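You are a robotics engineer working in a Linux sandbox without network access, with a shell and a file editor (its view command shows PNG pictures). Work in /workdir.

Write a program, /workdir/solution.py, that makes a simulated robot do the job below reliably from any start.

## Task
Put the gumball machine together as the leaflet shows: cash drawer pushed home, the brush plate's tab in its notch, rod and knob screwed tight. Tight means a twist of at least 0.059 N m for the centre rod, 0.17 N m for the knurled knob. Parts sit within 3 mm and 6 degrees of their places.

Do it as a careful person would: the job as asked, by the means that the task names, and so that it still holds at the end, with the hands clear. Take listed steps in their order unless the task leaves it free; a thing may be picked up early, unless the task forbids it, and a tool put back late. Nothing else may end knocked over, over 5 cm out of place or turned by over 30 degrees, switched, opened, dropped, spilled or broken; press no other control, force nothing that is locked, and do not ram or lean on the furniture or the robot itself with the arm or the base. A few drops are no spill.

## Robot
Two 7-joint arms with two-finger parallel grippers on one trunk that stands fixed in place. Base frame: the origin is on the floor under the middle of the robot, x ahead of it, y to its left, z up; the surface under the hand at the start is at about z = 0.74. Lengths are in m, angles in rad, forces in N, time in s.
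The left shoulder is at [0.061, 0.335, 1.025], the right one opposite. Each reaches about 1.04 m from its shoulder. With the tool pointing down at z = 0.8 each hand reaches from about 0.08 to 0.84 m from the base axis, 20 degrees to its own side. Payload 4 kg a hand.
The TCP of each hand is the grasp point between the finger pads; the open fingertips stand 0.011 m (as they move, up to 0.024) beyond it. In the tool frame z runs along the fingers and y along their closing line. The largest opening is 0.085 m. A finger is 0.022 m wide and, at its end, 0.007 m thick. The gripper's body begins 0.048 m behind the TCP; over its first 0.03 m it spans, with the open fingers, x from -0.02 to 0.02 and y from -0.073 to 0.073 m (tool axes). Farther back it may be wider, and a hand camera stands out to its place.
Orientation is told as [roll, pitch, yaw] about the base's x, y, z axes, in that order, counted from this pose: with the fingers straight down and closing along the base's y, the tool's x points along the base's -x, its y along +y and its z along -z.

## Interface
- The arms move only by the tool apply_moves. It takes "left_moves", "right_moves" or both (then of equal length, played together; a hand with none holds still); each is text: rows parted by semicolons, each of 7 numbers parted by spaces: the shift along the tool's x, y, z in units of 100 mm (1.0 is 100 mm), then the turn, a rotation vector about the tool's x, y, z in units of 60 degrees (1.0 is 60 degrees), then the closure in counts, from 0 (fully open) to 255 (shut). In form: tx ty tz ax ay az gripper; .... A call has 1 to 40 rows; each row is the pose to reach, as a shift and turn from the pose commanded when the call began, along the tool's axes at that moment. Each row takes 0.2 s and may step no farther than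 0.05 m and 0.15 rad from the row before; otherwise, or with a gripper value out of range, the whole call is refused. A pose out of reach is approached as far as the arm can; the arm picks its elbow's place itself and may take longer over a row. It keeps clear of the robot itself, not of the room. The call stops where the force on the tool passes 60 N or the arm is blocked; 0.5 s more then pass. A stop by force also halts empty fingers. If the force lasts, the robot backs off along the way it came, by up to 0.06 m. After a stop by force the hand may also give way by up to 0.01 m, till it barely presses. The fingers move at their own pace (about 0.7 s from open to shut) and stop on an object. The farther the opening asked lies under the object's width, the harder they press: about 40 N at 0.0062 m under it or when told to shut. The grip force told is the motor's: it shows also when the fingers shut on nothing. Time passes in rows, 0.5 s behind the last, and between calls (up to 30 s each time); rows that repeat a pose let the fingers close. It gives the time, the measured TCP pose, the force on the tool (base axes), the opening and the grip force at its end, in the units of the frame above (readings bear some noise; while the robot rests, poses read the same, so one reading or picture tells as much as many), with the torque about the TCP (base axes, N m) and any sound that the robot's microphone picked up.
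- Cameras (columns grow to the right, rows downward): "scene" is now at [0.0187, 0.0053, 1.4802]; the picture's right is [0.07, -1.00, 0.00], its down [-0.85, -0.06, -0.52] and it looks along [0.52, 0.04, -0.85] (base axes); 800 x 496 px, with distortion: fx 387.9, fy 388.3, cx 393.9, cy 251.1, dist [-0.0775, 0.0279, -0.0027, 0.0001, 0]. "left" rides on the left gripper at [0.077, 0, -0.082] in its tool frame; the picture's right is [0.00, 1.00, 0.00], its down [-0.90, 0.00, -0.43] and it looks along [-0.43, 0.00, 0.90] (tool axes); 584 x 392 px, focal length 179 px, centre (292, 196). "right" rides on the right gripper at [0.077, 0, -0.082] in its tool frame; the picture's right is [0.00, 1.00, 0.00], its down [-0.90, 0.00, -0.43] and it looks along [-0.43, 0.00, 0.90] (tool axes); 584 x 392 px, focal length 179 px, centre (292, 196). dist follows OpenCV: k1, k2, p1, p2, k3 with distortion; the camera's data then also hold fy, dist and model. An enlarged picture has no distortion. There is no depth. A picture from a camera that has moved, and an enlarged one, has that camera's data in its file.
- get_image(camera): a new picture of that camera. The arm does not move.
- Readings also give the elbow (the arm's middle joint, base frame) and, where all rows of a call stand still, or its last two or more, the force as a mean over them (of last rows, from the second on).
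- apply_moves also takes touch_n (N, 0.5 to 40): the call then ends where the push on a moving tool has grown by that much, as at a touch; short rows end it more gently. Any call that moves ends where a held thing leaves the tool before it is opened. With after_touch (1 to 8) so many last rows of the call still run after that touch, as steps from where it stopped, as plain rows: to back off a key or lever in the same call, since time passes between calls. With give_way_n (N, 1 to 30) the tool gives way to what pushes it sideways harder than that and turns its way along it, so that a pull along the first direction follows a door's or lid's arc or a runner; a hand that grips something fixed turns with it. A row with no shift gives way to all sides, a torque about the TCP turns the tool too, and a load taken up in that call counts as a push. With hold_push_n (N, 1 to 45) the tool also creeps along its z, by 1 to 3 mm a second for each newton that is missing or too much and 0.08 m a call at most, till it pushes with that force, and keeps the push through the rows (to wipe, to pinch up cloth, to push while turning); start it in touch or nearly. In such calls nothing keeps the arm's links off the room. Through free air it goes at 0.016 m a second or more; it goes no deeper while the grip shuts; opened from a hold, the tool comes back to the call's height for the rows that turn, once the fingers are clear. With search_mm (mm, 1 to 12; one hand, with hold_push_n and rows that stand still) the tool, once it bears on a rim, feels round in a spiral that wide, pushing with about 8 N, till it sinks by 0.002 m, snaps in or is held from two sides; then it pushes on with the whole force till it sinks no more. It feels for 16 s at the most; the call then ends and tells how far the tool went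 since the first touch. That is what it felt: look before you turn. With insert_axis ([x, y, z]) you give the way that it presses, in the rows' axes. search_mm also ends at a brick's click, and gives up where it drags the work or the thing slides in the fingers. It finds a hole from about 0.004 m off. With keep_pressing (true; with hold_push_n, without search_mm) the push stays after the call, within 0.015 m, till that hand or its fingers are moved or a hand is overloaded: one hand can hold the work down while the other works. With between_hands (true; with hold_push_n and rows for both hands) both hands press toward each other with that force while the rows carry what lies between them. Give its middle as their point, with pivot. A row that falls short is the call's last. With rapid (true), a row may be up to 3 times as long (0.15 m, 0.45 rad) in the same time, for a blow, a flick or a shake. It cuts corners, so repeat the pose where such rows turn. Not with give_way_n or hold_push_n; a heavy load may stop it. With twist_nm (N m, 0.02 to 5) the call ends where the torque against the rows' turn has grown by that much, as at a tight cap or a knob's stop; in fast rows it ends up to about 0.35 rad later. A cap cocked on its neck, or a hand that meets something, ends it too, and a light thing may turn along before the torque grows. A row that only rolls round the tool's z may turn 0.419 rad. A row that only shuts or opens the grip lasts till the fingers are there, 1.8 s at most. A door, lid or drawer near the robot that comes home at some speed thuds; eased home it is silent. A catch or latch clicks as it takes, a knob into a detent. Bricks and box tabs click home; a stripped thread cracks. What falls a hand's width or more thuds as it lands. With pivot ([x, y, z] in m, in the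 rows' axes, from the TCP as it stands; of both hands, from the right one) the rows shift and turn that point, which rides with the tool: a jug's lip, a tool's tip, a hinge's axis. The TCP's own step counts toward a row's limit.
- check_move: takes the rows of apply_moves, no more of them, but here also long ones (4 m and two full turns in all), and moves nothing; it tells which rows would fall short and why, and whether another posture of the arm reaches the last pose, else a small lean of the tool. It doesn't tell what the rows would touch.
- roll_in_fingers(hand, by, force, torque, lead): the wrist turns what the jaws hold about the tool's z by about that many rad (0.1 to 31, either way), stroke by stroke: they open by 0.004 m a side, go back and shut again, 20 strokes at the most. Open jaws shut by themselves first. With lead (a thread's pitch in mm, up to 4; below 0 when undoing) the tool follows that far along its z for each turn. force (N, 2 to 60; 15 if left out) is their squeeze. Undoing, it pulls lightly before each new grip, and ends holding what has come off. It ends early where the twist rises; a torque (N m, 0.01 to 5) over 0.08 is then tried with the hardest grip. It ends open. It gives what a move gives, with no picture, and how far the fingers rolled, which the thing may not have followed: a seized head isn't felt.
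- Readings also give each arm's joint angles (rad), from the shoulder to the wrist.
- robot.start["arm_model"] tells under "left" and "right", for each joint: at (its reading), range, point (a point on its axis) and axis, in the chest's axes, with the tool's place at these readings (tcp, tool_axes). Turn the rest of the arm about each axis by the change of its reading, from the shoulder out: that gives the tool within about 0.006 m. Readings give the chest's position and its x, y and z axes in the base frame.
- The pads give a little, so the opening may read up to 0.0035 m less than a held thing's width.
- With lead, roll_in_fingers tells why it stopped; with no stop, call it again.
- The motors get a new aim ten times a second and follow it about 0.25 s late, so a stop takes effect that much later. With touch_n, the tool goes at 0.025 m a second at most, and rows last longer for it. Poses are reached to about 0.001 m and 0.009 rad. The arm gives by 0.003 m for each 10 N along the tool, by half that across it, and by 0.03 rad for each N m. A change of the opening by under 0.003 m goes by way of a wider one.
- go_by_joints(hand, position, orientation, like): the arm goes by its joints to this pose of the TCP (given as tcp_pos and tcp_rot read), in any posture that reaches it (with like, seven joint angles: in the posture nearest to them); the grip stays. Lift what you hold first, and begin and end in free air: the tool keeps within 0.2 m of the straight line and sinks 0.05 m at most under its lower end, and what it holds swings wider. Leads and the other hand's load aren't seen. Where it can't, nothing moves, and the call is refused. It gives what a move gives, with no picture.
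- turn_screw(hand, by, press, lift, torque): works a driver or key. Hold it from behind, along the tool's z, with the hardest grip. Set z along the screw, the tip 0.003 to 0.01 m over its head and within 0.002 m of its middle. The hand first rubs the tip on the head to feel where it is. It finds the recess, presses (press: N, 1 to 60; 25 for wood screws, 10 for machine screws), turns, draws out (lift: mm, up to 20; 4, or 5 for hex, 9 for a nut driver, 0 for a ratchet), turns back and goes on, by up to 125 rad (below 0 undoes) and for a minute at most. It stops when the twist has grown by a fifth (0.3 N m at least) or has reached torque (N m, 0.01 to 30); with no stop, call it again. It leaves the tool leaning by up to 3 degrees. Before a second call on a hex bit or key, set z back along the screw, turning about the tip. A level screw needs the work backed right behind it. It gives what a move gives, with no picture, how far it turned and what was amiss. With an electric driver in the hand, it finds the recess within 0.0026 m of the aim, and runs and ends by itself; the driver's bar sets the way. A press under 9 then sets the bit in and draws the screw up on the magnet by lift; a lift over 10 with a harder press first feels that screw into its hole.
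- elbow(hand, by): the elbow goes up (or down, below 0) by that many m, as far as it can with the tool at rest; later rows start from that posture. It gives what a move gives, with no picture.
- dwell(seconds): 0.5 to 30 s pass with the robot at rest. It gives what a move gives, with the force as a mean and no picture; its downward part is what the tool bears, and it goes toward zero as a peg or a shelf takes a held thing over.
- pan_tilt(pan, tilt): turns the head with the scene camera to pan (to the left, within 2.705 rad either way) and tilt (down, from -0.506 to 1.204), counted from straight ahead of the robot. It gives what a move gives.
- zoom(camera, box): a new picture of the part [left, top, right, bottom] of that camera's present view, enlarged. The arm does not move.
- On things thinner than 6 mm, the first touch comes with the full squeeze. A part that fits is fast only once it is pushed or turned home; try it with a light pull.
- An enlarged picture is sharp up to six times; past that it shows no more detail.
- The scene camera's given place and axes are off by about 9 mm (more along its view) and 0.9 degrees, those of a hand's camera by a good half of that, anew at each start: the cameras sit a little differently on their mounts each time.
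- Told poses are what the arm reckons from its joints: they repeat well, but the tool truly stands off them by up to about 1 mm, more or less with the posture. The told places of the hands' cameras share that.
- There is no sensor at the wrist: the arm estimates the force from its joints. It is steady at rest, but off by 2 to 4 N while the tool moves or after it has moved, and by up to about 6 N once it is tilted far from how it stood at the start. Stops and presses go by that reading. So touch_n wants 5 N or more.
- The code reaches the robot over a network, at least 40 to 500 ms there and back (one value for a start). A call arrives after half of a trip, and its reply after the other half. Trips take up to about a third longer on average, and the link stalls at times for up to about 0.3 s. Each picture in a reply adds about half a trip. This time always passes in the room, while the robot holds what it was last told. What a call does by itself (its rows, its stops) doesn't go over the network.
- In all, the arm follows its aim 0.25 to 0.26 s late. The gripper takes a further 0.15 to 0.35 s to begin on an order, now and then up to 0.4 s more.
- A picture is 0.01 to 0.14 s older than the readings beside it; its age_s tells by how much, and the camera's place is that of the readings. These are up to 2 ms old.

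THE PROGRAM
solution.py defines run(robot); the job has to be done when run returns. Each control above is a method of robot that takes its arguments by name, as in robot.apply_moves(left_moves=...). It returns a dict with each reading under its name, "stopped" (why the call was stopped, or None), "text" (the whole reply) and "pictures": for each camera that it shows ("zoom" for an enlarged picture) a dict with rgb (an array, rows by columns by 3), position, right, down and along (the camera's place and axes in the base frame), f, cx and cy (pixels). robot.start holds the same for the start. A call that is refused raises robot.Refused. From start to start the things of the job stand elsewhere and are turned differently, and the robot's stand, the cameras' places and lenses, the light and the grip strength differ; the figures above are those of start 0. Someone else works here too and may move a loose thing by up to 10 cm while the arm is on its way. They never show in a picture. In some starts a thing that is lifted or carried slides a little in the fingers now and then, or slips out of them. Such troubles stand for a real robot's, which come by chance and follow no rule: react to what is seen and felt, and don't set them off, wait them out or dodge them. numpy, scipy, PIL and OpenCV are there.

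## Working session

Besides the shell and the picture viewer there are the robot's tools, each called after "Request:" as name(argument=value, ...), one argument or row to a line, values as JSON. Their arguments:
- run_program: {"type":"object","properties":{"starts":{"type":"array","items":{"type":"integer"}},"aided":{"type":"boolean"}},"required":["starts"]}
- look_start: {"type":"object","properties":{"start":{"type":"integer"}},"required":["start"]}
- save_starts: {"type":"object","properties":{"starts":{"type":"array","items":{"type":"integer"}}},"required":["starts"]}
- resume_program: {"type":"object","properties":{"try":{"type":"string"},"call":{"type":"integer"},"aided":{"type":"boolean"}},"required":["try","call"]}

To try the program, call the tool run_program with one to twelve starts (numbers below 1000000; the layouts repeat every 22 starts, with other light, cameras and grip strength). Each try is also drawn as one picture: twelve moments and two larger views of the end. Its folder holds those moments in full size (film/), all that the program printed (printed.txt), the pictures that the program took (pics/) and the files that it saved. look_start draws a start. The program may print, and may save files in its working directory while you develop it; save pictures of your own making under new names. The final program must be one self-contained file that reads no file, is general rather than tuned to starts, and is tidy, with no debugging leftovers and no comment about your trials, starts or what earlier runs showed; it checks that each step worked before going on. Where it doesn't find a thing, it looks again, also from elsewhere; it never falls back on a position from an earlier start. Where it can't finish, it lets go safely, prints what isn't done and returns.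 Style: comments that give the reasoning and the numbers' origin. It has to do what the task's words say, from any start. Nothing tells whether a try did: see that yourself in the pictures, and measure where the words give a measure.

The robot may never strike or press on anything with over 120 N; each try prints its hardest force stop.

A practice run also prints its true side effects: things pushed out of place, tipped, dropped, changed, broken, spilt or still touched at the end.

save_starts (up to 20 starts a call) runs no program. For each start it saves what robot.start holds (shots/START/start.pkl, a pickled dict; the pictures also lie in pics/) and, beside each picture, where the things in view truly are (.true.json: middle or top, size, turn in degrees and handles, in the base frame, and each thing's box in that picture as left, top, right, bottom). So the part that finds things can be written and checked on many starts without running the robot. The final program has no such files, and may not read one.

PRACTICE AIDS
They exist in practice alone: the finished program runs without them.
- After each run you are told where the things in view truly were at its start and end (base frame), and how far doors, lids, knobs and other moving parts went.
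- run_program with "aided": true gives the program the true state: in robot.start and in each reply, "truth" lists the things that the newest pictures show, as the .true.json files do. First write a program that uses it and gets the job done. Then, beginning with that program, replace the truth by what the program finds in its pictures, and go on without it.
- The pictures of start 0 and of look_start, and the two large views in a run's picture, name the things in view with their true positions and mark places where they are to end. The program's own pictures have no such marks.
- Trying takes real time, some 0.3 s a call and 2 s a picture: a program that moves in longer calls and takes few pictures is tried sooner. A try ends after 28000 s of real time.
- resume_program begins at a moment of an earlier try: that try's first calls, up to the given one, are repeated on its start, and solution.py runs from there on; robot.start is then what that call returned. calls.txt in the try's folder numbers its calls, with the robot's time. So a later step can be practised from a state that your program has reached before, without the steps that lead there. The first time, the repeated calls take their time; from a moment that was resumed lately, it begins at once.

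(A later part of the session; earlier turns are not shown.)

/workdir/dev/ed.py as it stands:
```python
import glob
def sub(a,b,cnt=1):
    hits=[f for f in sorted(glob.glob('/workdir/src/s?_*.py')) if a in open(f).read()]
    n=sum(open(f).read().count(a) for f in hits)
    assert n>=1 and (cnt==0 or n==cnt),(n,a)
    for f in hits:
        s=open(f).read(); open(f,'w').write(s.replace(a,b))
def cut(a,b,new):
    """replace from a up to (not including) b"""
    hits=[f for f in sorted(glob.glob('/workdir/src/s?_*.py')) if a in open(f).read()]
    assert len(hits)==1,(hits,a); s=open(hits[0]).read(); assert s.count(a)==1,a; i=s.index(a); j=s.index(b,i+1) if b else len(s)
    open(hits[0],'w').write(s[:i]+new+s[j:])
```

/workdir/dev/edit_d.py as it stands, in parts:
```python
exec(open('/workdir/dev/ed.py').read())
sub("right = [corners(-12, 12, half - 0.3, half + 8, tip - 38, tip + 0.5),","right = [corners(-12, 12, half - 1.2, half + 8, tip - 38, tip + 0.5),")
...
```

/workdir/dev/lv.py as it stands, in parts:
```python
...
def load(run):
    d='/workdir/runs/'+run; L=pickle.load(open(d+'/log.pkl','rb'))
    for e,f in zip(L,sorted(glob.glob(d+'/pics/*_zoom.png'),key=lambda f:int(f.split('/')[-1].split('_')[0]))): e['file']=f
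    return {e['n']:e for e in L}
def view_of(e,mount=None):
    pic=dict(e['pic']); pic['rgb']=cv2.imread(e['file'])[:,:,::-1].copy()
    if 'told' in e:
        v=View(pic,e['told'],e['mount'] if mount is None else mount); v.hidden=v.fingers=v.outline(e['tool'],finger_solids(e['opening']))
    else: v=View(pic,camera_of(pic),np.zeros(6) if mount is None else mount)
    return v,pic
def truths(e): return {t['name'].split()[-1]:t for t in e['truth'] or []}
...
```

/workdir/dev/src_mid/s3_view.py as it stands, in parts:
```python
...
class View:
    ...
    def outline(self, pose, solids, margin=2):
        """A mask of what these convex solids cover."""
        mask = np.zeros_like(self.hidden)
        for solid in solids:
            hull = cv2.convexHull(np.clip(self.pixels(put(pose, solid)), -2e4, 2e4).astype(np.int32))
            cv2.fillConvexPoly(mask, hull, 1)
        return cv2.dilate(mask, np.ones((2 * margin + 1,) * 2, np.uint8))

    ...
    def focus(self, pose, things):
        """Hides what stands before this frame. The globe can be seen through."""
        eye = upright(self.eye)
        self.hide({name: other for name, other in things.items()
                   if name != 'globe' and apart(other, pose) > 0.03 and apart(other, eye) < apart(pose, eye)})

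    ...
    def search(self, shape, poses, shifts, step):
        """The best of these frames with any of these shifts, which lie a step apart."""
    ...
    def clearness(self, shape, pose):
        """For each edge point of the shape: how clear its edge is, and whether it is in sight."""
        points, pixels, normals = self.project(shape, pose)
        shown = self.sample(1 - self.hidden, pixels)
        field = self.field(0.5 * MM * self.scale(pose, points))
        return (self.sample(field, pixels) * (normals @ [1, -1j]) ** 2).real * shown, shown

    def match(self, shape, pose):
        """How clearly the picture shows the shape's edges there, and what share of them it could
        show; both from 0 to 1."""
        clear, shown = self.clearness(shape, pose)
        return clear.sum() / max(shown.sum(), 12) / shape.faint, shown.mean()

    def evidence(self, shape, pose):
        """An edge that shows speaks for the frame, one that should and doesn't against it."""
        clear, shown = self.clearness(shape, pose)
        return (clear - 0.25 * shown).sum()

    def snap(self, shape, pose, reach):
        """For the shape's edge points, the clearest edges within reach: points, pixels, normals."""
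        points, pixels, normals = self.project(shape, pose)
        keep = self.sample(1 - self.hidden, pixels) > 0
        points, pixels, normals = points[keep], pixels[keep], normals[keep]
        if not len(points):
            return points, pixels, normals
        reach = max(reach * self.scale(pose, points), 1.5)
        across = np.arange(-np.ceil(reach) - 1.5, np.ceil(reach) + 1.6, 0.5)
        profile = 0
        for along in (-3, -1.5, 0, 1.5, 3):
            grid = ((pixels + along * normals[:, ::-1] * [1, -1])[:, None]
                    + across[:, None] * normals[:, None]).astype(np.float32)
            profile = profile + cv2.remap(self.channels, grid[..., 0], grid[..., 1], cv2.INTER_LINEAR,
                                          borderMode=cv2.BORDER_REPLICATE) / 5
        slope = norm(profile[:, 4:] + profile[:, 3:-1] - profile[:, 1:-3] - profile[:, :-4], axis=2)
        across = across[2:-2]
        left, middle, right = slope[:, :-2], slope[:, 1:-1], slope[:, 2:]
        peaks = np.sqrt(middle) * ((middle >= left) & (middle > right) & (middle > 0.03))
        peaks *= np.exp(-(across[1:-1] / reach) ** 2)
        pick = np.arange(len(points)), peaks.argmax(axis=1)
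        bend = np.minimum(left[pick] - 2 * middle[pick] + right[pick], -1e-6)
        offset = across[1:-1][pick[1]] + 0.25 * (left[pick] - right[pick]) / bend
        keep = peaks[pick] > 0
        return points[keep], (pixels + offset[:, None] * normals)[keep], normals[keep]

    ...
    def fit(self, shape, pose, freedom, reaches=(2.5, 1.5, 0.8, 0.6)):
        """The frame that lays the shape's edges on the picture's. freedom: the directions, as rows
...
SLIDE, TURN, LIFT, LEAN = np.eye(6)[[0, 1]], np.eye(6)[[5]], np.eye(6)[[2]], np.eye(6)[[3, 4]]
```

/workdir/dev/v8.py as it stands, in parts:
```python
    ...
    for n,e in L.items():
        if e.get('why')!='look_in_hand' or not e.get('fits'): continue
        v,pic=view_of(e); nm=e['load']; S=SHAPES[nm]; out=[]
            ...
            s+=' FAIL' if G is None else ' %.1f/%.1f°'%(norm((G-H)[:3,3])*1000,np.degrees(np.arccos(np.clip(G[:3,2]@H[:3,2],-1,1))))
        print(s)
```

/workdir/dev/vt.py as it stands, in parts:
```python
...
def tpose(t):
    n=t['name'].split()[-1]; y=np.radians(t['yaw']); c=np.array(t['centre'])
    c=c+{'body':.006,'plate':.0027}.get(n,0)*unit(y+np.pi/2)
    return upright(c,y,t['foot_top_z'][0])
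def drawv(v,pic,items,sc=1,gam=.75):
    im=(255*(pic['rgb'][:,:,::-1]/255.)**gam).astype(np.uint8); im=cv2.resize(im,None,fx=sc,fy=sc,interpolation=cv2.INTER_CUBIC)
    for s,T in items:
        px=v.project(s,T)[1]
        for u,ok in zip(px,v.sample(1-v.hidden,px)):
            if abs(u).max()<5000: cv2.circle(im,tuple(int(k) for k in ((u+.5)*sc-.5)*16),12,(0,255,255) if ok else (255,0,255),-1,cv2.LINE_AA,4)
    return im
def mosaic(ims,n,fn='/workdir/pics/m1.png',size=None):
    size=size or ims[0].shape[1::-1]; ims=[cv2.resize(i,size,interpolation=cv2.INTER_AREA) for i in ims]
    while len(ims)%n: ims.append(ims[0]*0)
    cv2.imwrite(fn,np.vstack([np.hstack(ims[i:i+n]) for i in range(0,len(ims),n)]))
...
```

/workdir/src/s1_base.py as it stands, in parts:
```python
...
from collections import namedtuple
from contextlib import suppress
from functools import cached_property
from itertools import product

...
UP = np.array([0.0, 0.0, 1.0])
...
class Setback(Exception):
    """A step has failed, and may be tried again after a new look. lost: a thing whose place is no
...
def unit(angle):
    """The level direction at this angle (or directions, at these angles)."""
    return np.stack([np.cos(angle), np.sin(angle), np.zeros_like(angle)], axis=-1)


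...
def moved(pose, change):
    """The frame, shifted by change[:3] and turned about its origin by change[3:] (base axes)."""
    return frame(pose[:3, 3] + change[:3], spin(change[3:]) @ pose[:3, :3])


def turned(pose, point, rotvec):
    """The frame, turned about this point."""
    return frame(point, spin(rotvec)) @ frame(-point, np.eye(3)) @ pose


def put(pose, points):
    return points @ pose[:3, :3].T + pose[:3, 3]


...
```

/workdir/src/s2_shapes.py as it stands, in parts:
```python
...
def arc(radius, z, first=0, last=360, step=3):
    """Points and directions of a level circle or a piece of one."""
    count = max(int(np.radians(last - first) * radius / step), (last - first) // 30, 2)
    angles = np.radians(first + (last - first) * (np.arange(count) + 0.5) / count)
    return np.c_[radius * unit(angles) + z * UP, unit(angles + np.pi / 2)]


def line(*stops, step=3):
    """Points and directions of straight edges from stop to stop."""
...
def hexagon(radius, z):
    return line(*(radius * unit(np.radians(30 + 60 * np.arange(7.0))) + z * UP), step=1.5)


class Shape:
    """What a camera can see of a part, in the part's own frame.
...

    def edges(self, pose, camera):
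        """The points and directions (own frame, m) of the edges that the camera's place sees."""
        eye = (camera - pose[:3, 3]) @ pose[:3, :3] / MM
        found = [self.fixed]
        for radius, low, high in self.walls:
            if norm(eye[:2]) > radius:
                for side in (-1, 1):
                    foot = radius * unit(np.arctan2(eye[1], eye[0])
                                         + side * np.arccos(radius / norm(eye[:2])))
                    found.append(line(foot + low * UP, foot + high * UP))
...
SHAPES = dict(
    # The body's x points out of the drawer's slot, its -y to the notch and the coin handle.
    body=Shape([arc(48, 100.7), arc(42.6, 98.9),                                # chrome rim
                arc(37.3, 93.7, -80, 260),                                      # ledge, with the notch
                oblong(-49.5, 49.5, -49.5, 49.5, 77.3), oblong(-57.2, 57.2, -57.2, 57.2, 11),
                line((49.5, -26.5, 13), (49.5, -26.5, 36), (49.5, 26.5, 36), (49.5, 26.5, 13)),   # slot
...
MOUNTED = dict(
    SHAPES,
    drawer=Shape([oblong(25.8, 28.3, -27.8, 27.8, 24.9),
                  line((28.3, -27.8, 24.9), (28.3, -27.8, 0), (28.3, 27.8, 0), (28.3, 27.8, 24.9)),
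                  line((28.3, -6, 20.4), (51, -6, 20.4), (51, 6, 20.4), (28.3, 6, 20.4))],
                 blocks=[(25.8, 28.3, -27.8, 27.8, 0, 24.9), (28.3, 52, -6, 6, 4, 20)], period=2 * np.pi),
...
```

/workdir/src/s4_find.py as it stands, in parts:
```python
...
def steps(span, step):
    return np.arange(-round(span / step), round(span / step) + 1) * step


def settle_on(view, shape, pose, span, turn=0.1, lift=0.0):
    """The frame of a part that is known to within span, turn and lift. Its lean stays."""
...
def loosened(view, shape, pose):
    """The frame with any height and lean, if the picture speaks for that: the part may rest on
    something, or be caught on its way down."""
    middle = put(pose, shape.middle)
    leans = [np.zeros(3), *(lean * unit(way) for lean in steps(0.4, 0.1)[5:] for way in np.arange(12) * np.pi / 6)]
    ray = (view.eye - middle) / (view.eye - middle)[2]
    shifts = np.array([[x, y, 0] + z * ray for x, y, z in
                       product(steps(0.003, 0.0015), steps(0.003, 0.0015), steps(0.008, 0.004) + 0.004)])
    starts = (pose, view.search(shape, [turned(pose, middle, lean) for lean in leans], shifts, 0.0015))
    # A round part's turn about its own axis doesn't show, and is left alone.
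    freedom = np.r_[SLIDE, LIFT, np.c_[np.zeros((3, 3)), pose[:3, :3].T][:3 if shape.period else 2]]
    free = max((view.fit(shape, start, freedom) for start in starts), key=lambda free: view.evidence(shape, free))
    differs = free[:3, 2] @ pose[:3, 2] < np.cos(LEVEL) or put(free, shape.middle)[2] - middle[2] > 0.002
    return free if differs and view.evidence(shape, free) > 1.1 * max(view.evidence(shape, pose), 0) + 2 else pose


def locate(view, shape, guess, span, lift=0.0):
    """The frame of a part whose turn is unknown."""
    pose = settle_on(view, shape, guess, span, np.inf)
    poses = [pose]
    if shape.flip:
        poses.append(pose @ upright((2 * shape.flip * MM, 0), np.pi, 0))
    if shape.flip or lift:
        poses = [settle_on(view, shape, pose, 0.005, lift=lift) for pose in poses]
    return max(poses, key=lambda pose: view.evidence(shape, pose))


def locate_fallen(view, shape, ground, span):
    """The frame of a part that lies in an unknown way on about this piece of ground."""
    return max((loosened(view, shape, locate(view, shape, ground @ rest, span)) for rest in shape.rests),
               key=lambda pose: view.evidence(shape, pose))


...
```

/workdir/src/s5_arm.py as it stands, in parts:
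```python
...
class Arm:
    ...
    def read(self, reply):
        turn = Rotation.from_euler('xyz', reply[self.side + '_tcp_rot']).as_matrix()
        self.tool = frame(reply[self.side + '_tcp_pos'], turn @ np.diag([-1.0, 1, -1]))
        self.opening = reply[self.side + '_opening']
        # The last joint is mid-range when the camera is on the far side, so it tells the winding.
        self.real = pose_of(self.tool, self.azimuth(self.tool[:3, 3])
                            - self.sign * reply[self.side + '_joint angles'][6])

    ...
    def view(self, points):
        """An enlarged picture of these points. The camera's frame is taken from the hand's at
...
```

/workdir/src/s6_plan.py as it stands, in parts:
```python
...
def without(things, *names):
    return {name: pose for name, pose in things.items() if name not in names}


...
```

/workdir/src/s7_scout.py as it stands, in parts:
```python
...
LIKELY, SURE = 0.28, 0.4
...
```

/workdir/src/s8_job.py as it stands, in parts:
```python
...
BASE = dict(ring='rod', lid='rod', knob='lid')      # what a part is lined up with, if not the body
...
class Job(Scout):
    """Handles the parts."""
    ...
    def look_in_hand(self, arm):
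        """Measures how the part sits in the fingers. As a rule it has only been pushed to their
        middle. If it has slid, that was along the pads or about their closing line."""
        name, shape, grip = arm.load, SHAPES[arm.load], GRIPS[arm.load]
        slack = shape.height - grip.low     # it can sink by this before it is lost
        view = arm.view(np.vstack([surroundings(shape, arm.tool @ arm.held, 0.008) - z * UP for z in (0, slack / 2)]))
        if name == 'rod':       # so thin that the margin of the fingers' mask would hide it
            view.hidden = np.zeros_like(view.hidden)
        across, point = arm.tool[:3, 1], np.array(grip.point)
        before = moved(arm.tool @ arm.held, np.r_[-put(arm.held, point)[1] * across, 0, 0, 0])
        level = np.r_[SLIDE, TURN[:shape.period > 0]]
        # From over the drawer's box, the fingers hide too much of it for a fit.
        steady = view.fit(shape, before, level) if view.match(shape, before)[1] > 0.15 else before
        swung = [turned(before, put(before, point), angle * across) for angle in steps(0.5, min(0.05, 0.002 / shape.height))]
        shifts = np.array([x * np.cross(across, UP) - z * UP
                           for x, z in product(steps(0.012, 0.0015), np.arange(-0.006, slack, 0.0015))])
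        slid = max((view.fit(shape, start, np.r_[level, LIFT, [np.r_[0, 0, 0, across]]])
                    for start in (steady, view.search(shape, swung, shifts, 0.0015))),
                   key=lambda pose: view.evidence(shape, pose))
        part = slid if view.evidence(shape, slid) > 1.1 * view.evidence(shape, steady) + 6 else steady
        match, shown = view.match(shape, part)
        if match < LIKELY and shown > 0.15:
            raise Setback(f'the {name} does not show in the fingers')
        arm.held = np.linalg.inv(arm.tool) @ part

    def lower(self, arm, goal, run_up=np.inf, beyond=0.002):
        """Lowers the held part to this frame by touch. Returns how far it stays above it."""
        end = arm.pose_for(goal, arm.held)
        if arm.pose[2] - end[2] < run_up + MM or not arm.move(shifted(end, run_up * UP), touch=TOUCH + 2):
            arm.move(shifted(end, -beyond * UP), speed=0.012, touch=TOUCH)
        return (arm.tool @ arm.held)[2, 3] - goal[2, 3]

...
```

View /workdir/pics/m1.png

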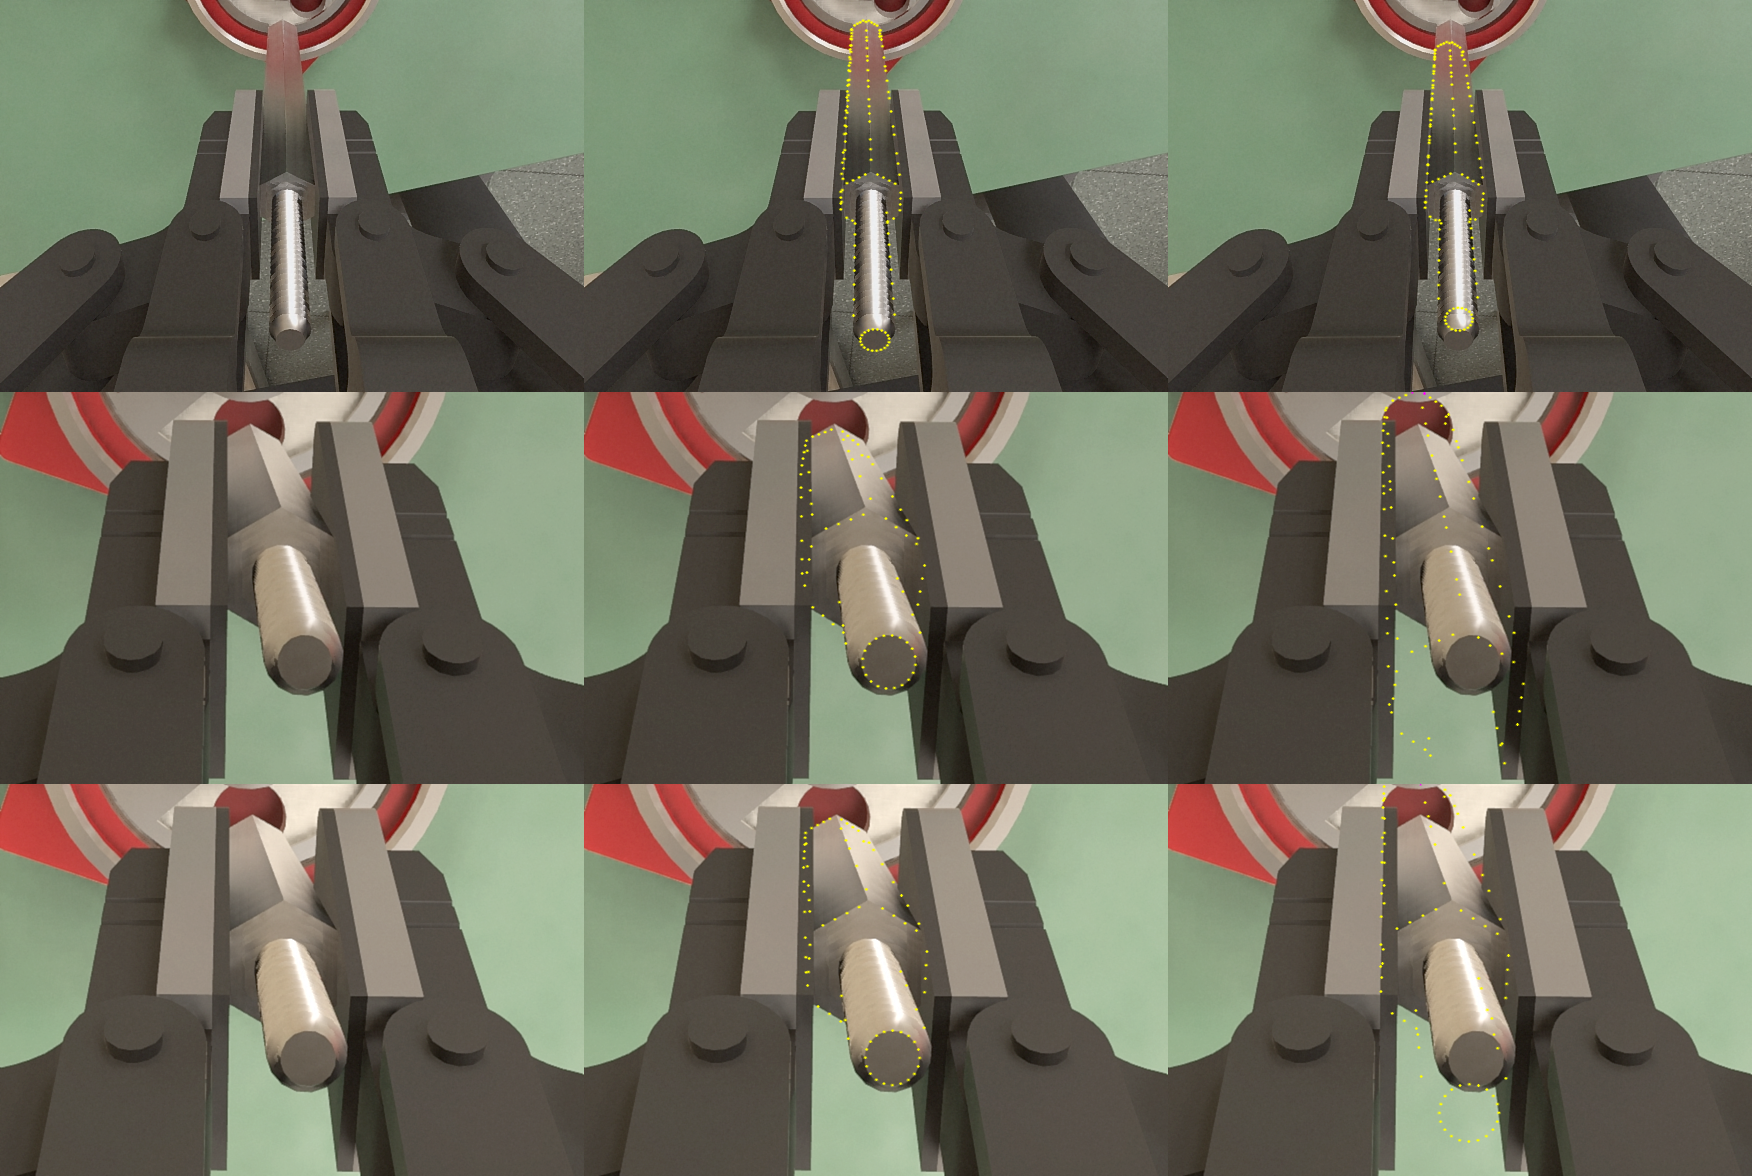

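```bash
cd /workdir; cat > dev/edit_e.py <<'EOF'
exec(open('/workdir/dev/ed.py').read())
cut('''        across, point = arm.tool[:3, 1], np.array(grip.point)
''','''    def lower(self, arm, goal''','''        across, point = arm.tool[:3, 1], np.array(grip.point)
        part = before = moved(arm.tool @ arm.held, np.r_[-put(arm.held, point)[1] * across, 0, 0, 0])
        if view.match(shape, before)[1] > 0.15:     # from over the drawer's box, the fingers hide more
            level = np.r_[SLIDE, TURN[:shape.period > 0]]
            steady = view.fit(shape, before, level)
            swung = [turned(before, put(before, point), angle * across)
                     for angle in steps(0.5, min(0.05, 0.002 / shape.height))]
            shifts = np.array([x * np.cross(across, UP) - z * UP
                               for x, z in product(steps(0.012, 0.001), np.arange(-0.006, slack, 0.002))])
            starts = [steady, *(view.search(shape, some, shifts, 0.001) for some in np.array_split(swung, 11))]
            slid = view.best(shape, (view.fit(shape, start, np.r_[level, LIFT, [np.r_[0, 0, 0, across]]])
                                     for start in starts))
            part = slid if view.evidence(shape, slid) > 1.1 * view.evidence(shape, steady) + 6 else steady
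            if view.match(shape, part)[0] < LIKELY:
                raise Setback(f'the {name} does not show in the fingers')
        arm.held = np.linalg.inv(arm.tool) @ part

''')
sub('''    def snap(self, shape, pose, reach):
''','''    def best(self, shape, poses):
        return max(poses, key=lambda pose: self.evidence(shape, pose))

    def snap(self, shape, pose, reach):
''')
sub('''    free = max((view.fit(shape, start, freedom) for start in starts), key=lambda free: view.evidence(shape, free))
''','''    free = view.best(shape, (view.fit(shape, start, freedom) for start in starts))
''')
sub('''    return max(poses, key=lambda pose: view.evidence(shape, pose))
''','''    return view.best(shape, poses)
''')
sub('''    return max((loosened(view, shape, locate(view, shape, ground @ rest, span)) for rest in shape.rests),
               key=lambda pose: view.evidence(shape, pose))
''','''    return view.best(shape, (loosened(view, shape, locate(view, shape, ground @ rest, span)) for rest in shape.rests))
''')
EOF
python3 dev/edit_e.py; sed -i 's/        H=go(e\[.held.\]); pt/        t0=time.time(); H=go(e["held"]); t0=time.time()-t0; pt/; s/        print(s)/        print(s,"%.1fs"%t0)/' dev/v8.py; (python3 dev/v8.py 021_start22 021_start23 > /tmp/a.txt & python3 dev/v8.py 021_start29 021_start32 > /tmp/b.txt; wait); cat /tmp/a.txt /tmp/b.txt | grep -v drawer
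```

```text
021_start22 147 wheel  m 0.61/0.66 y 0.2 dx -0.0 dz -0.0 yaw 0.0| 0.4/0.4° 0.4/0.4° 0.4/0.4° 0.4/0.4° 0.3s
021_start22 168 plate  m 0.68/0.59 y 0.1 dx -0.3 dz -0.0 yaw -0.1| 0.5/0.0° 0.5/0.0° 0.5/0.0° 0.5/0.0° 0.4s
021_start22 191 rod    m 0.58/1.00 y 0.1 dx 0.1 dz -0.0 yaw -0.6| 0.3/0.2° 0.4/0.3° 0.4/0.3° 0.4/0.3° 1.4s
021_start22 216 globe  m 0.62/0.70 y 0.1 dx 0.3 dz -0.5 yaw -0.0| 0.0/0.0° 0.0/0.0° 0.0/0.0° 0.0/0.0° 0.8s
021_start22 238 ring   m 0.75/0.69 y 0.2 dx -0.2 dz 0.0 yaw 0.0| 0.1/0.1° 0.1/0.1° 0.1/0.1° 0.1/0.1° 0.4s
021_start22 260 lid    m 0.82/0.75 y 0.0 dx 0.3 dz 0.0 yaw 0.0| 1.1/1.6° 1.1/1.6° 1.1/1.6° 1.1/1.6° 0.3s
021_start22 283 knob   m 0.59/0.59 y 0.1 dx -0.1 dz -0.0 yaw 0.0| 0.7/0.4° 0.8/3.4° 0.8/0.3° 0.7/0.3° 0.3s
021_start23 144 wheel  m 0.74/0.70 y 0.0 dx 0.1 dz 0.0 yaw 0.0| 0.7/0.2° 0.7/0.2° 0.7/0.2° 0.7/0.2° 0.3s
021_start23 165 plate  m 0.60/0.69 y 0.1 dx -0.6 dz -0.0 yaw 0.1| 0.5/0.2° 0.5/0.2° 0.5/0.2° 0.5/0.2° 0.4s
021_start23 188 rod    m 0.50/1.00 y -0.1 dx -0.2 dz -0.0 yaw -1.4| 0.6/0.3° 0.6/0.3° 0.6/0.3° 0.6/0.3° 1.1s
021_start23 223 globe  m 0.60/0.83 y -0.0 dx 0.0 dz -0.7 yaw -0.0| 1.0/0.4° 0.0/0.0° 0.0/0.0° 0.1/0.0° 0.8s
021_start23 245 ring   m 0.72/0.81 y 0.0 dx -0.1 dz -3.5 yaw 0.0| 0.0/0.0° 0.0/0.0° 0.0/0.0° 0.0/0.0° 0.4s
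021_start23 254 ring   m 0.72/0.81 y 0.0 dx 0.0 dz 0.0 yaw 0.0| 0.1/0.3° 0.1/0.3° 0.1/0.3° 0.1/0.3° 0.4s
021_start23 263 ring   m 0.71/0.81 y 0.0 dx 0.0 dz 0.0 yaw 0.0| 0.1/0.4° 0.1/0.4° 0.1/0.4° 0.1/0.4° 0.4s
021_start29 96 ring   m 0.77/0.64 y 0.0 dx -0.4 dz 0.0 yaw 0.0| 0.7/0.2° 0.7/0.2° 0.7/0.2° 0.7/0.2° 0.4s
021_start29 164 wheel  m 0.67/0.65 y 0.1 dx 0.0 dz -0.0 yaw 0.0| 0.6/0.5° 0.6/0.5° 0.6/0.5° 0.6/0.5° 0.3s
021_start29 185 plate  m 0.55/0.61 y 0.1 dx -0.1 dz 0.0 yaw 0.0| 3.2/7.0° 0.7/3.4° 3.2/7.0° 3.1/7.1° 0.5s
021_start29 208 rod    m 0.44/1.00 y -1.2 dx 6.5 dz -8.3 yaw -1.1| 0.3/0.0° 0.3/0.1° 0.4/0.1° 0.3/0.0° 1.0s
021_start29 211 rod    m 0.40/1.00 y -0.0 dx -0.4 dz -0.2 yaw -6.2| 2.7/0.2° 3.1/0.1° 4.2/0.0° 3.0/0.1° 1.1s
021_start29 228 rod    m 0.40/1.00 y -0.1 dx -0.6 dz -0.3 yaw -3.0| 7.9/0.6° 9.7/0.4° 9.0/0.3° 7.8/0.6° 1.0s
021_start29 263 globe  m 0.79/0.64 y 0.2 dx 0.6 dz 0.3 yaw 0.0| 0.7/0.1° 0.6/0.0° 0.6/0.0° 0.6/0.0° 0.8s
021_start29 280 globe  m 0.63/0.65 y 0.1 dx 0.6 dz 0.1 yaw 0.0| 0.5/0.1° 0.5/0.1° 0.5/0.1° 0.5/0.1° 0.8s
021_start29 302 ring   m 0.72/0.67 y 0.2 dx -0.0 dz 0.0 yaw 0.0| 0.2/0.2° 0.2/0.2° 0.2/0.2° 0.2/0.2° 0.4s
021_start29 324 lid    m 0.79/0.67 y -0.0 dx -0.1 dz -0.0 yaw 0.0| 0.9/0.1° 0.9/0.1° 0.9/0.1° 0.9/0.1° 0.3s
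021_start29 346 knob   m 0.60/0.63 y 0.0 dx 0.2 dz -0.1 yaw 0.0| 2.1/0.5° 2.1/0.5° 2.1/0.5° 2.1/0.5° 0.3s
021_start29 364 knob   m 0.56/0.59 y 0.2 dx -0.4 dz 0.0 yaw 0.0| 0.9/0.1° 0.8/3.4° 0.9/0.1° 0.9/0.1° 0.3s
021_start32 136 lid    m 0.82/0.72 y -0.1 dx -0.5 dz -0.0 yaw 0.0| 0.9/1.1° 0.6/3.4° 0.9/1.1° 0.9/1.1° 0.3s
021_start32 227 wheel  m 0.70/0.72 y -0.1 dx 0.2 dz 0.0 yaw 0.0| 0.1/0.2° 0.1/0.2° 0.1/0.2° 0.1/0.2° 0.3s
021_start32 248 plate  m 0.83/0.71 y -0.0 dx -0.1 dz -0.0 yaw 0.1| 0.1/0.2° 0.1/0.2° 0.1/0.2° 0.1/0.2° 0.4s
021_start32 265 plate  m 0.61/0.65 y -0.0 dx 0.4 dz -0.0 yaw -0.3| 0.2/0.0° 0.2/0.0° 0.2/0.0° 0.2/0.0° 0.4s
021_start32 288 rod    m 0.66/0.99 y -0.2 dx -0.3 dz 19.9 yaw -2.2| 0.0/0.0° 0.0/0.0° 0.0/0.0° 0.0/0.0° 1.3s
021_start32 297 rod    m 0.56/1.00 y -0.3 dx -0.5 dz 17.6 yaw -4.3| 3.7/2.2° 3.7/2.2° 3.5/2.1° 3.6/2.2° 1.4s
021_start32 333 globe  m 0.74/0.74 y 0.1 dx 0.1 dz 0.1 yaw 0.0| 0.3/0.1° 0.3/0.1° 0.3/0.1° 0.3/0.1° 0.8s
021_start32 350 globe  m 0.58/0.84 y -0.0 dx 0.0 dz 0.0 yaw 0.0| 0.1/0.0° 0.1/0.0° 0.1/0.0° 0.1/0.0° 0.8s
021_start32 372 ring   m 0.80/0.86 y -0.1 dx -0.0 dz -0.0 yaw 0.0| 0.1/0.1° 0.1/0.1° 0.1/0.1° 0.1/0.1° 0.4s
021_start32 394 lid    m 0.83/0.75 y -0.1 dx -0.1 dz -0.0 yaw 0.0| 0.1/0.3° 0.1/0.3° 0.1/0.3° 0.1/0.3° 0.3s
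021_start32 415 knob   m 0.67/0.59 y -0.0 dx 0.7 dz 1.1 yaw 0.0| 0.0/0.0° 0.0/0.0° 0.0/0.0° 0.0/0.0° 0.3s
```

```bash
cd /workdir; cat > dev/edit_f.py <<'EOF'
exec(open('/workdir/dev/ed.py').read())
sub('''        if name == 'rod':       # so thin that the margin of the fingers' mask would hide it
            view.hidden = np.zeros_like(view.hidden)
''','''        if name == 'rod':       # its flats sink into the pads; what lies between, no finger hides
            shape, view.hidden = shape.strip(arm.held[1, :3], 4.5), np.zeros_like(view.hidden)
''')
sub('''    def edges(self, pose, camera):
''','''    def strip(self, direction, reach):
        """The shape without the edges that lie farther than this (mm) from its axis, that way."""
        shape = copy(self)
        shape.fixed = self.fixed[abs(self.fixed[:, :3] @ direction) < reach]
        return shape

    def edges(self, pose, camera):
''')
sub('''from contextlib import suppress
''','''from contextlib import suppress
from copy import copy
''')
EOF
python3 dev/edit_f.py; sed -i "s/if e.get('why')!='look_in_hand' or not e.get('fits'): continue/if e.get('why')!='look_in_hand' or not e.get('fits') or e['load'] not in __import__('os').environ.get('P',e['load']): continue/" dev/v8.py;  P=rod python3 dev/v8.py 021_start22 021_start23 021_start29 021_start32; python3 dev/v6.py look_in_hand 021_start22 021_start23 021_start29 021_start32 | grep rod
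```

```text
021_start22 191 rod    m 0.57/1.00 y 0.0 dx 0.1 dz -0.0 yaw -0.7| 0.4/0.3° 0.4/0.3° 0.4/0.3° 0.4/0.3° 0.9s
021_start23 188 rod    m 0.50/1.00 y -0.1 dx -0.1 dz -0.0 yaw -1.0| 0.4/0.2° 0.4/0.2° 8.6/1.9° 9.5/2.2° 0.7s
021_start29 208 rod    m 0.36/1.00 y -0.0 dx -0.3 dz -0.2 yaw -2.0| 1.2/0.3° 1.2/0.3° 4.1/0.0° 1.2/0.3° 0.8s
021_start29 211 rod    m 0.39/1.00 y -0.1 dx -0.3 dz -0.2 yaw -2.8| 1.1/0.3° 1.1/0.3° 4.1/0.0° 1.1/0.3° 0.7s
021_start29 228 rod    m 0.39/1.00 y -0.1 dx -0.6 dz -0.3 yaw -1.5| 0.6/0.2° 0.6/0.2° 0.6/0.2° 0.6/0.2° 0.7s
021_start32 288 rod    m 0.66/0.99 y -0.1 dx -0.5 dz 20.0 yaw -0.7| 0.1/0.0° 0.1/0.0° 0.1/0.0° 0.1/0.0° 0.8s
021_start32 297 rod    m 0.60/1.00 y -0.2 dx -1.3 dz 19.1 yaw 1.0| 1.6/0.8° 1.5/0.8° 1.7/0.9° 1.6/0.8° 0.8s
021_start22 191 rod 1 m 0.57 moved [-0.1  0.3  0. ] vs old [-0.  0.  0.] lean 0.1 err [-0.3  0.3 -0.4] tt 0 0.8s
021_start23 188 rod 1 m 0.50 moved [-0.   0.5  0. ] vs old [0.1 0.  0. ] lean 0.1 err [1.  0.4 0.7] tt 0 0.8s
021_start29 208 rod 1 m 0.36 moved [-0.4 -0.2 -0. ] vs old [-0.1 -0.1 -0. ] lean 0.1 err [-0.1 -0.1 -0.2] tt 0 0.8s
021_start29 211 rod 1 m 0.39 moved [-0.4 -0.1 -0. ] vs old [-0.2  0.1 -0. ] lean 0.2 err [ 0.8 -1.  -0.3] tt 0 0.8s
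021_start29 228 rod 1 m 0.39 moved [-0.5 -0.5  0. ] vs old [-0.1 -0.   0. ] lean 0.2 err [ 0.4 -0.5  0.6] tt 0 0.8s
021_start32 288 rod 1 m 0.66 moved [ -0.3   0.1 -20. ] vs old [  0.3  -0.2 -20. ] lean 0.2 err [-1.  -0.5 -1.1] tt 0 0.7s
021_start32 297 rod 1 m 0.60 moved [ -9.7  -4.9 -18.5] vs old [ 1.8  0.8 -0.1] lean 6.3 err [-1.4 -0.5 -2.7] tt 8 0.8s
```

```bash
cd /workdir; cat > dev/v9.py <<'EOF'
exec(open('/workdir/dev/lv.py').read())
np.set_printoptions(precision=2,linewidth=220)
class FA: pass
V=[]
for r,n in (('021_start22',191),('021_start23',188),('021_start29',208),('021_start29',228),('021_start32',288),('021_start32',297)):
    e=load(r)[n]; v,pic=view_of(e); a=FA(); a.load,a.held,a.tool='rod',e['held'],e['tool']; a.view=lambda p:v
    Job.__new__(Job).look_in_hand(a); V.append((v,a.tool@a.held,a.held[1,:3]))
for r,n in (('021_start22',203),('021_start22',262),('021_start32',396),('021_start23',247),('021_start22',184),('021_start29',201)):
    e=load(r)[n]; v,pic=view_of(e); T=e['things']['rod']
    if e['load']: v.hidden|=v.outline(e['tool']@e['held'],SHAPES[e['load']].solids)
    V.append((v,settle_on(v,MOUNTED['rod'],T,.006,np.inf),np.zeros(3)))
tubes=SHAPES['rod'].tubes
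def m(**k):
    S=Shape(k.pop('e',[arc(.1,50)]),tubes=tubes,**k); out=[]
    for v,T,d in V:
        c,s=v.clearness(S.strip(d,4.5),T); out.append(c.sum()/max(s.sum(),1))
    return np.array(out)
for r in (1.8,2,2.2,2.5): print('top',r,m(e=[arc(r,135,step=.6)]))
for r in (2.4,2.6,2.8,3,3.2): print('wall',r,m(walls=[(r,107,134)]))
for r in (6.6,6.85,7): print('hex',r,m(e=[hexagon(r,106)]))
print('foot',m(e=[hexagon(6.85,0)]))
print('long',m(e=[line(6.85 * unit(a), 6.85 * unit(a) + 106 * UP, step=4) for a in np.radians(30 + 60 * np.arange(6))]))
for r,z in ((3,134),(2.8,133.8),(3,106.2),(2.6,106.2)): print('arc',r,z,m(e=[arc(r,z,step=.8)]))
EOF
python3 dev/v9.py
```

```text
top 1.8 [0.68 0.3  0.36 0.23 0.59 0.42 0.74 0.37 0.17 0.76 0.43 0.24]
top 2 [0.76 0.26 0.36 0.27 0.6  0.4  0.78 0.37 0.2  0.84 0.4  0.12]
top 2.2 [0.7  0.19 0.28 0.27 0.55 0.32 0.65 0.37 0.21 0.74 0.34 0.01]
top 2.5 [0.43 0.05 0.23 0.28 0.33 0.13 0.36 0.36 0.2  0.47 0.25 0.13]
wall 2.4 [0.31 0.37 0.   0.   0.15 0.27 0.   0.   0.   0.   0.   0.  ]
wall 2.6 [0.6  0.25 0.46 0.44 0.49 0.31 0.42 0.37 0.07 0.49 0.45 0.52]
wall 2.8 [0.83 0.32 0.66 0.64 0.85 0.66 0.67 0.52 0.15 0.62 0.69 0.49]
wall 3 [0.83 0.65 0.76 0.74 0.93 0.9  0.8  0.56 0.17 0.66 0.79 0.41]
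wall 3.2 [0.6  0.71 0.69 0.67 0.72 0.79 0.63 0.47 0.15 0.57 0.67 0.27]
hex 6.6 [0.36 0.54 0.34 0.39 0.09 0.11 0.55 0.55 0.1  0.3  0.77 0.69]
hex 6.85 [0.49 0.63 0.45 0.44 0.28 0.2  0.77 0.61 0.12 0.36 0.89 0.91]
hex 7 [0.54 0.58 0.43 0.44 0.28 0.19 0.77 0.55 0.12 0.43 0.85 0.92]
foot [ 0.5   0.76  0.42  0.63  0.64  0.29  0.37  0.27 -0.07  0.49  0.4   0.09]
long [ 0.5   0.17  0.66  0.62  0.67  0.33  0.59  0.11 -0.01  0.67  0.71  0.33]
arc 3 134 [0.08 0.2  0.31 0.31 0.06 0.22 0.33 0.28 0.11 0.24 0.44 0.52]
arc 2.8 133.8 [-0.02  0.11  0.25  0.27  0.05  0.11  0.34  0.25  0.17  0.35  0.6   0.41]
arc 3 106.2 [0.44 0.24 0.4  0.4  0.53 0.47 0.46 0.68 0.17 0.63 0.3  0.2 ]
arc 2.6 106.2 [ 0.33  0.15  0.3   0.32  0.35  0.24  0.37  0.38  0.21  0.49  0.28 -0.12]
```

```bash
cd /workdir; cat > dev/v10.py <<'EOF'
exec(open('/workdir/dev/lv.py').read())
np.set_printoptions(precision=1,linewidth=220)
ims=[]
for r in sys.argv[1:]:
    L=load(r)
    for n,e in L.items():
        if e.get('why')!='sight': continue
        v,pic=view_of(e); nm=e['load']; base=BASE.get(nm,'body'); S=MOUNTED[base]; k=e['things'][base]
        v.focus(k,without(e['things'],nm)); v.hidden|=v.outline(e['tool']@e['held'],SHAPES[nm].solids if nm!='globe' else [])
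        U=settle_on(v,S,k,.006,np.inf if base=='rod' else .06); t=truths(e).get(base)
        print(r,n,nm,base,'m %.2f/%.2f'%v.match(S,U),'vs known',(U-k)[:2,3]*1000,'err',(U-tpose(t))[:2,3]*1000 if t else '')
        if base=='rod': ims+=[drawv(v,pic,[(S,U)])]
mosaic(ims,3,size=(584,392))
EOF
python3 dev/v10.py 021_start22 021_start23 021_start29 021_start32
```

```text
021_start22 114 drawer body m 0.71/0.25 vs known [-1.4 -0.9] err [-1.5 -0.8]
021_start22 149 wheel body m 0.61/0.74 vs known [-0.1 -0.2] err [-0.4 -0.3]
021_start22 170 plate body m 0.67/0.73 vs known [-0.1  0.7] err [-0.5  0.4]
021_start22 193 rod body m 0.68/0.96 vs known [-0.1 -0. ] err [-0.5  0.4]
021_start22 218 globe body m 0.55/1.00 vs known [ 0.3 -0.3] err [-0.2  0.1]
021_start22 240 ring rod m 0.58/0.88 vs known [-0.4 -0.2] err [ 0.2 -1. ]
021_start22 262 lid rod m 0.40/1.00 vs known [-0.3  0.4] err [ 0.2 -0.3]
021_start22 285 knob lid m 0.83/1.00 vs known [ 0.  -0.2] err [-0.4  0.4]
021_start23 112 drawer body m 0.63/0.27 vs known [ 0.3 -1.5] err [ 1.3 -2.1]
021_start23 146 wheel body m 0.62/0.68 vs known [-0.1 -0.1] err [ 0.8 -0.6]
021_start23 167 plate body m 0.67/0.72 vs known [-0.3  0.3] err [ 0.5 -0.3]
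021_start23 190 rod body m 0.65/0.95 vs known [ 0.4 -0.3] err [ 0.9 -0.6]
021_start23 225 globe body m 0.62/1.00 vs known [ 0.3 -0.4] err [ 1.2 -1. ]
021_start23 247 ring rod m 0.62/1.00 vs known [-0.1  0.3] err [0.1 0.3]
021_start23 256 ring rod m 0.57/0.84 vs known [-0.4  0.2] err [-0.3  0.2]
021_start23 265 ring rod m 0.58/0.82 vs known [-0.2  0.3] err [0.  0.4]
021_start29 132 drawer body m 0.72/0.25 vs known [ 0.8 -0.4] err [ 1.5 -0.1]
021_start29 166 wheel body m 0.73/0.75 vs known [-0.3 -0.5] err [0.6 0.2]
021_start29 187 plate body m 0.67/0.72 vs known [-0.1 -0.4] err [ 0.5 -0.1]
021_start29 230 rod body m 0.59/0.73 vs known [1. 1.] err [1.4 0.9]
021_start29 282 globe body m 0.58/1.00 vs known [-1.1 -0.4] err [0.3 0.5]
021_start29 304 ring rod m 0.50/0.88 vs known [1.2 0.2] err [ 0.  -0.6]
021_start29 326 lid rod m 0.30/1.00 vs known [ 2.2 -0.7] err [ 1.  -1.5]
021_start29 366 knob lid m 0.85/1.00 vs known [-0.6 -0.2] err [ 0.3 -0.2]
021_start32 171 drawer body m 0.50/0.31 vs known [-0.7  0.5] err [-0.8  0.8]
021_start32 181 drawer body m 0.59/0.32 vs known [0.3 1.3] err [-0.4  1. ]
021_start32 229 wheel body m 0.70/0.76 vs known [1.3 0.3] err [0.8 0.9]
021_start32 267 plate body m 0.68/0.76 vs known [-0.2 -0. ] err [0.6 0.9]
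021_start32 290 rod body m 0.69/0.96 vs known [-0.8 -0.7] err [-0.2  0.2]
021_start32 299 rod body m 0.71/0.98 vs known [-0.3  0. ] err [-0.5  0.2]
021_start32 352 globe body m 0.68/1.00 vs known [1.1 0.9] err [0.6 1.1]
021_start32 374 ring rod m 0.58/0.86 vs known [-2.4 -1.5] err [-0.3  0.1]
021_start32 396 lid rod m 0.16/1.00 vs known [-0.5 -6.4] err [ 1.5 -4.8]
```

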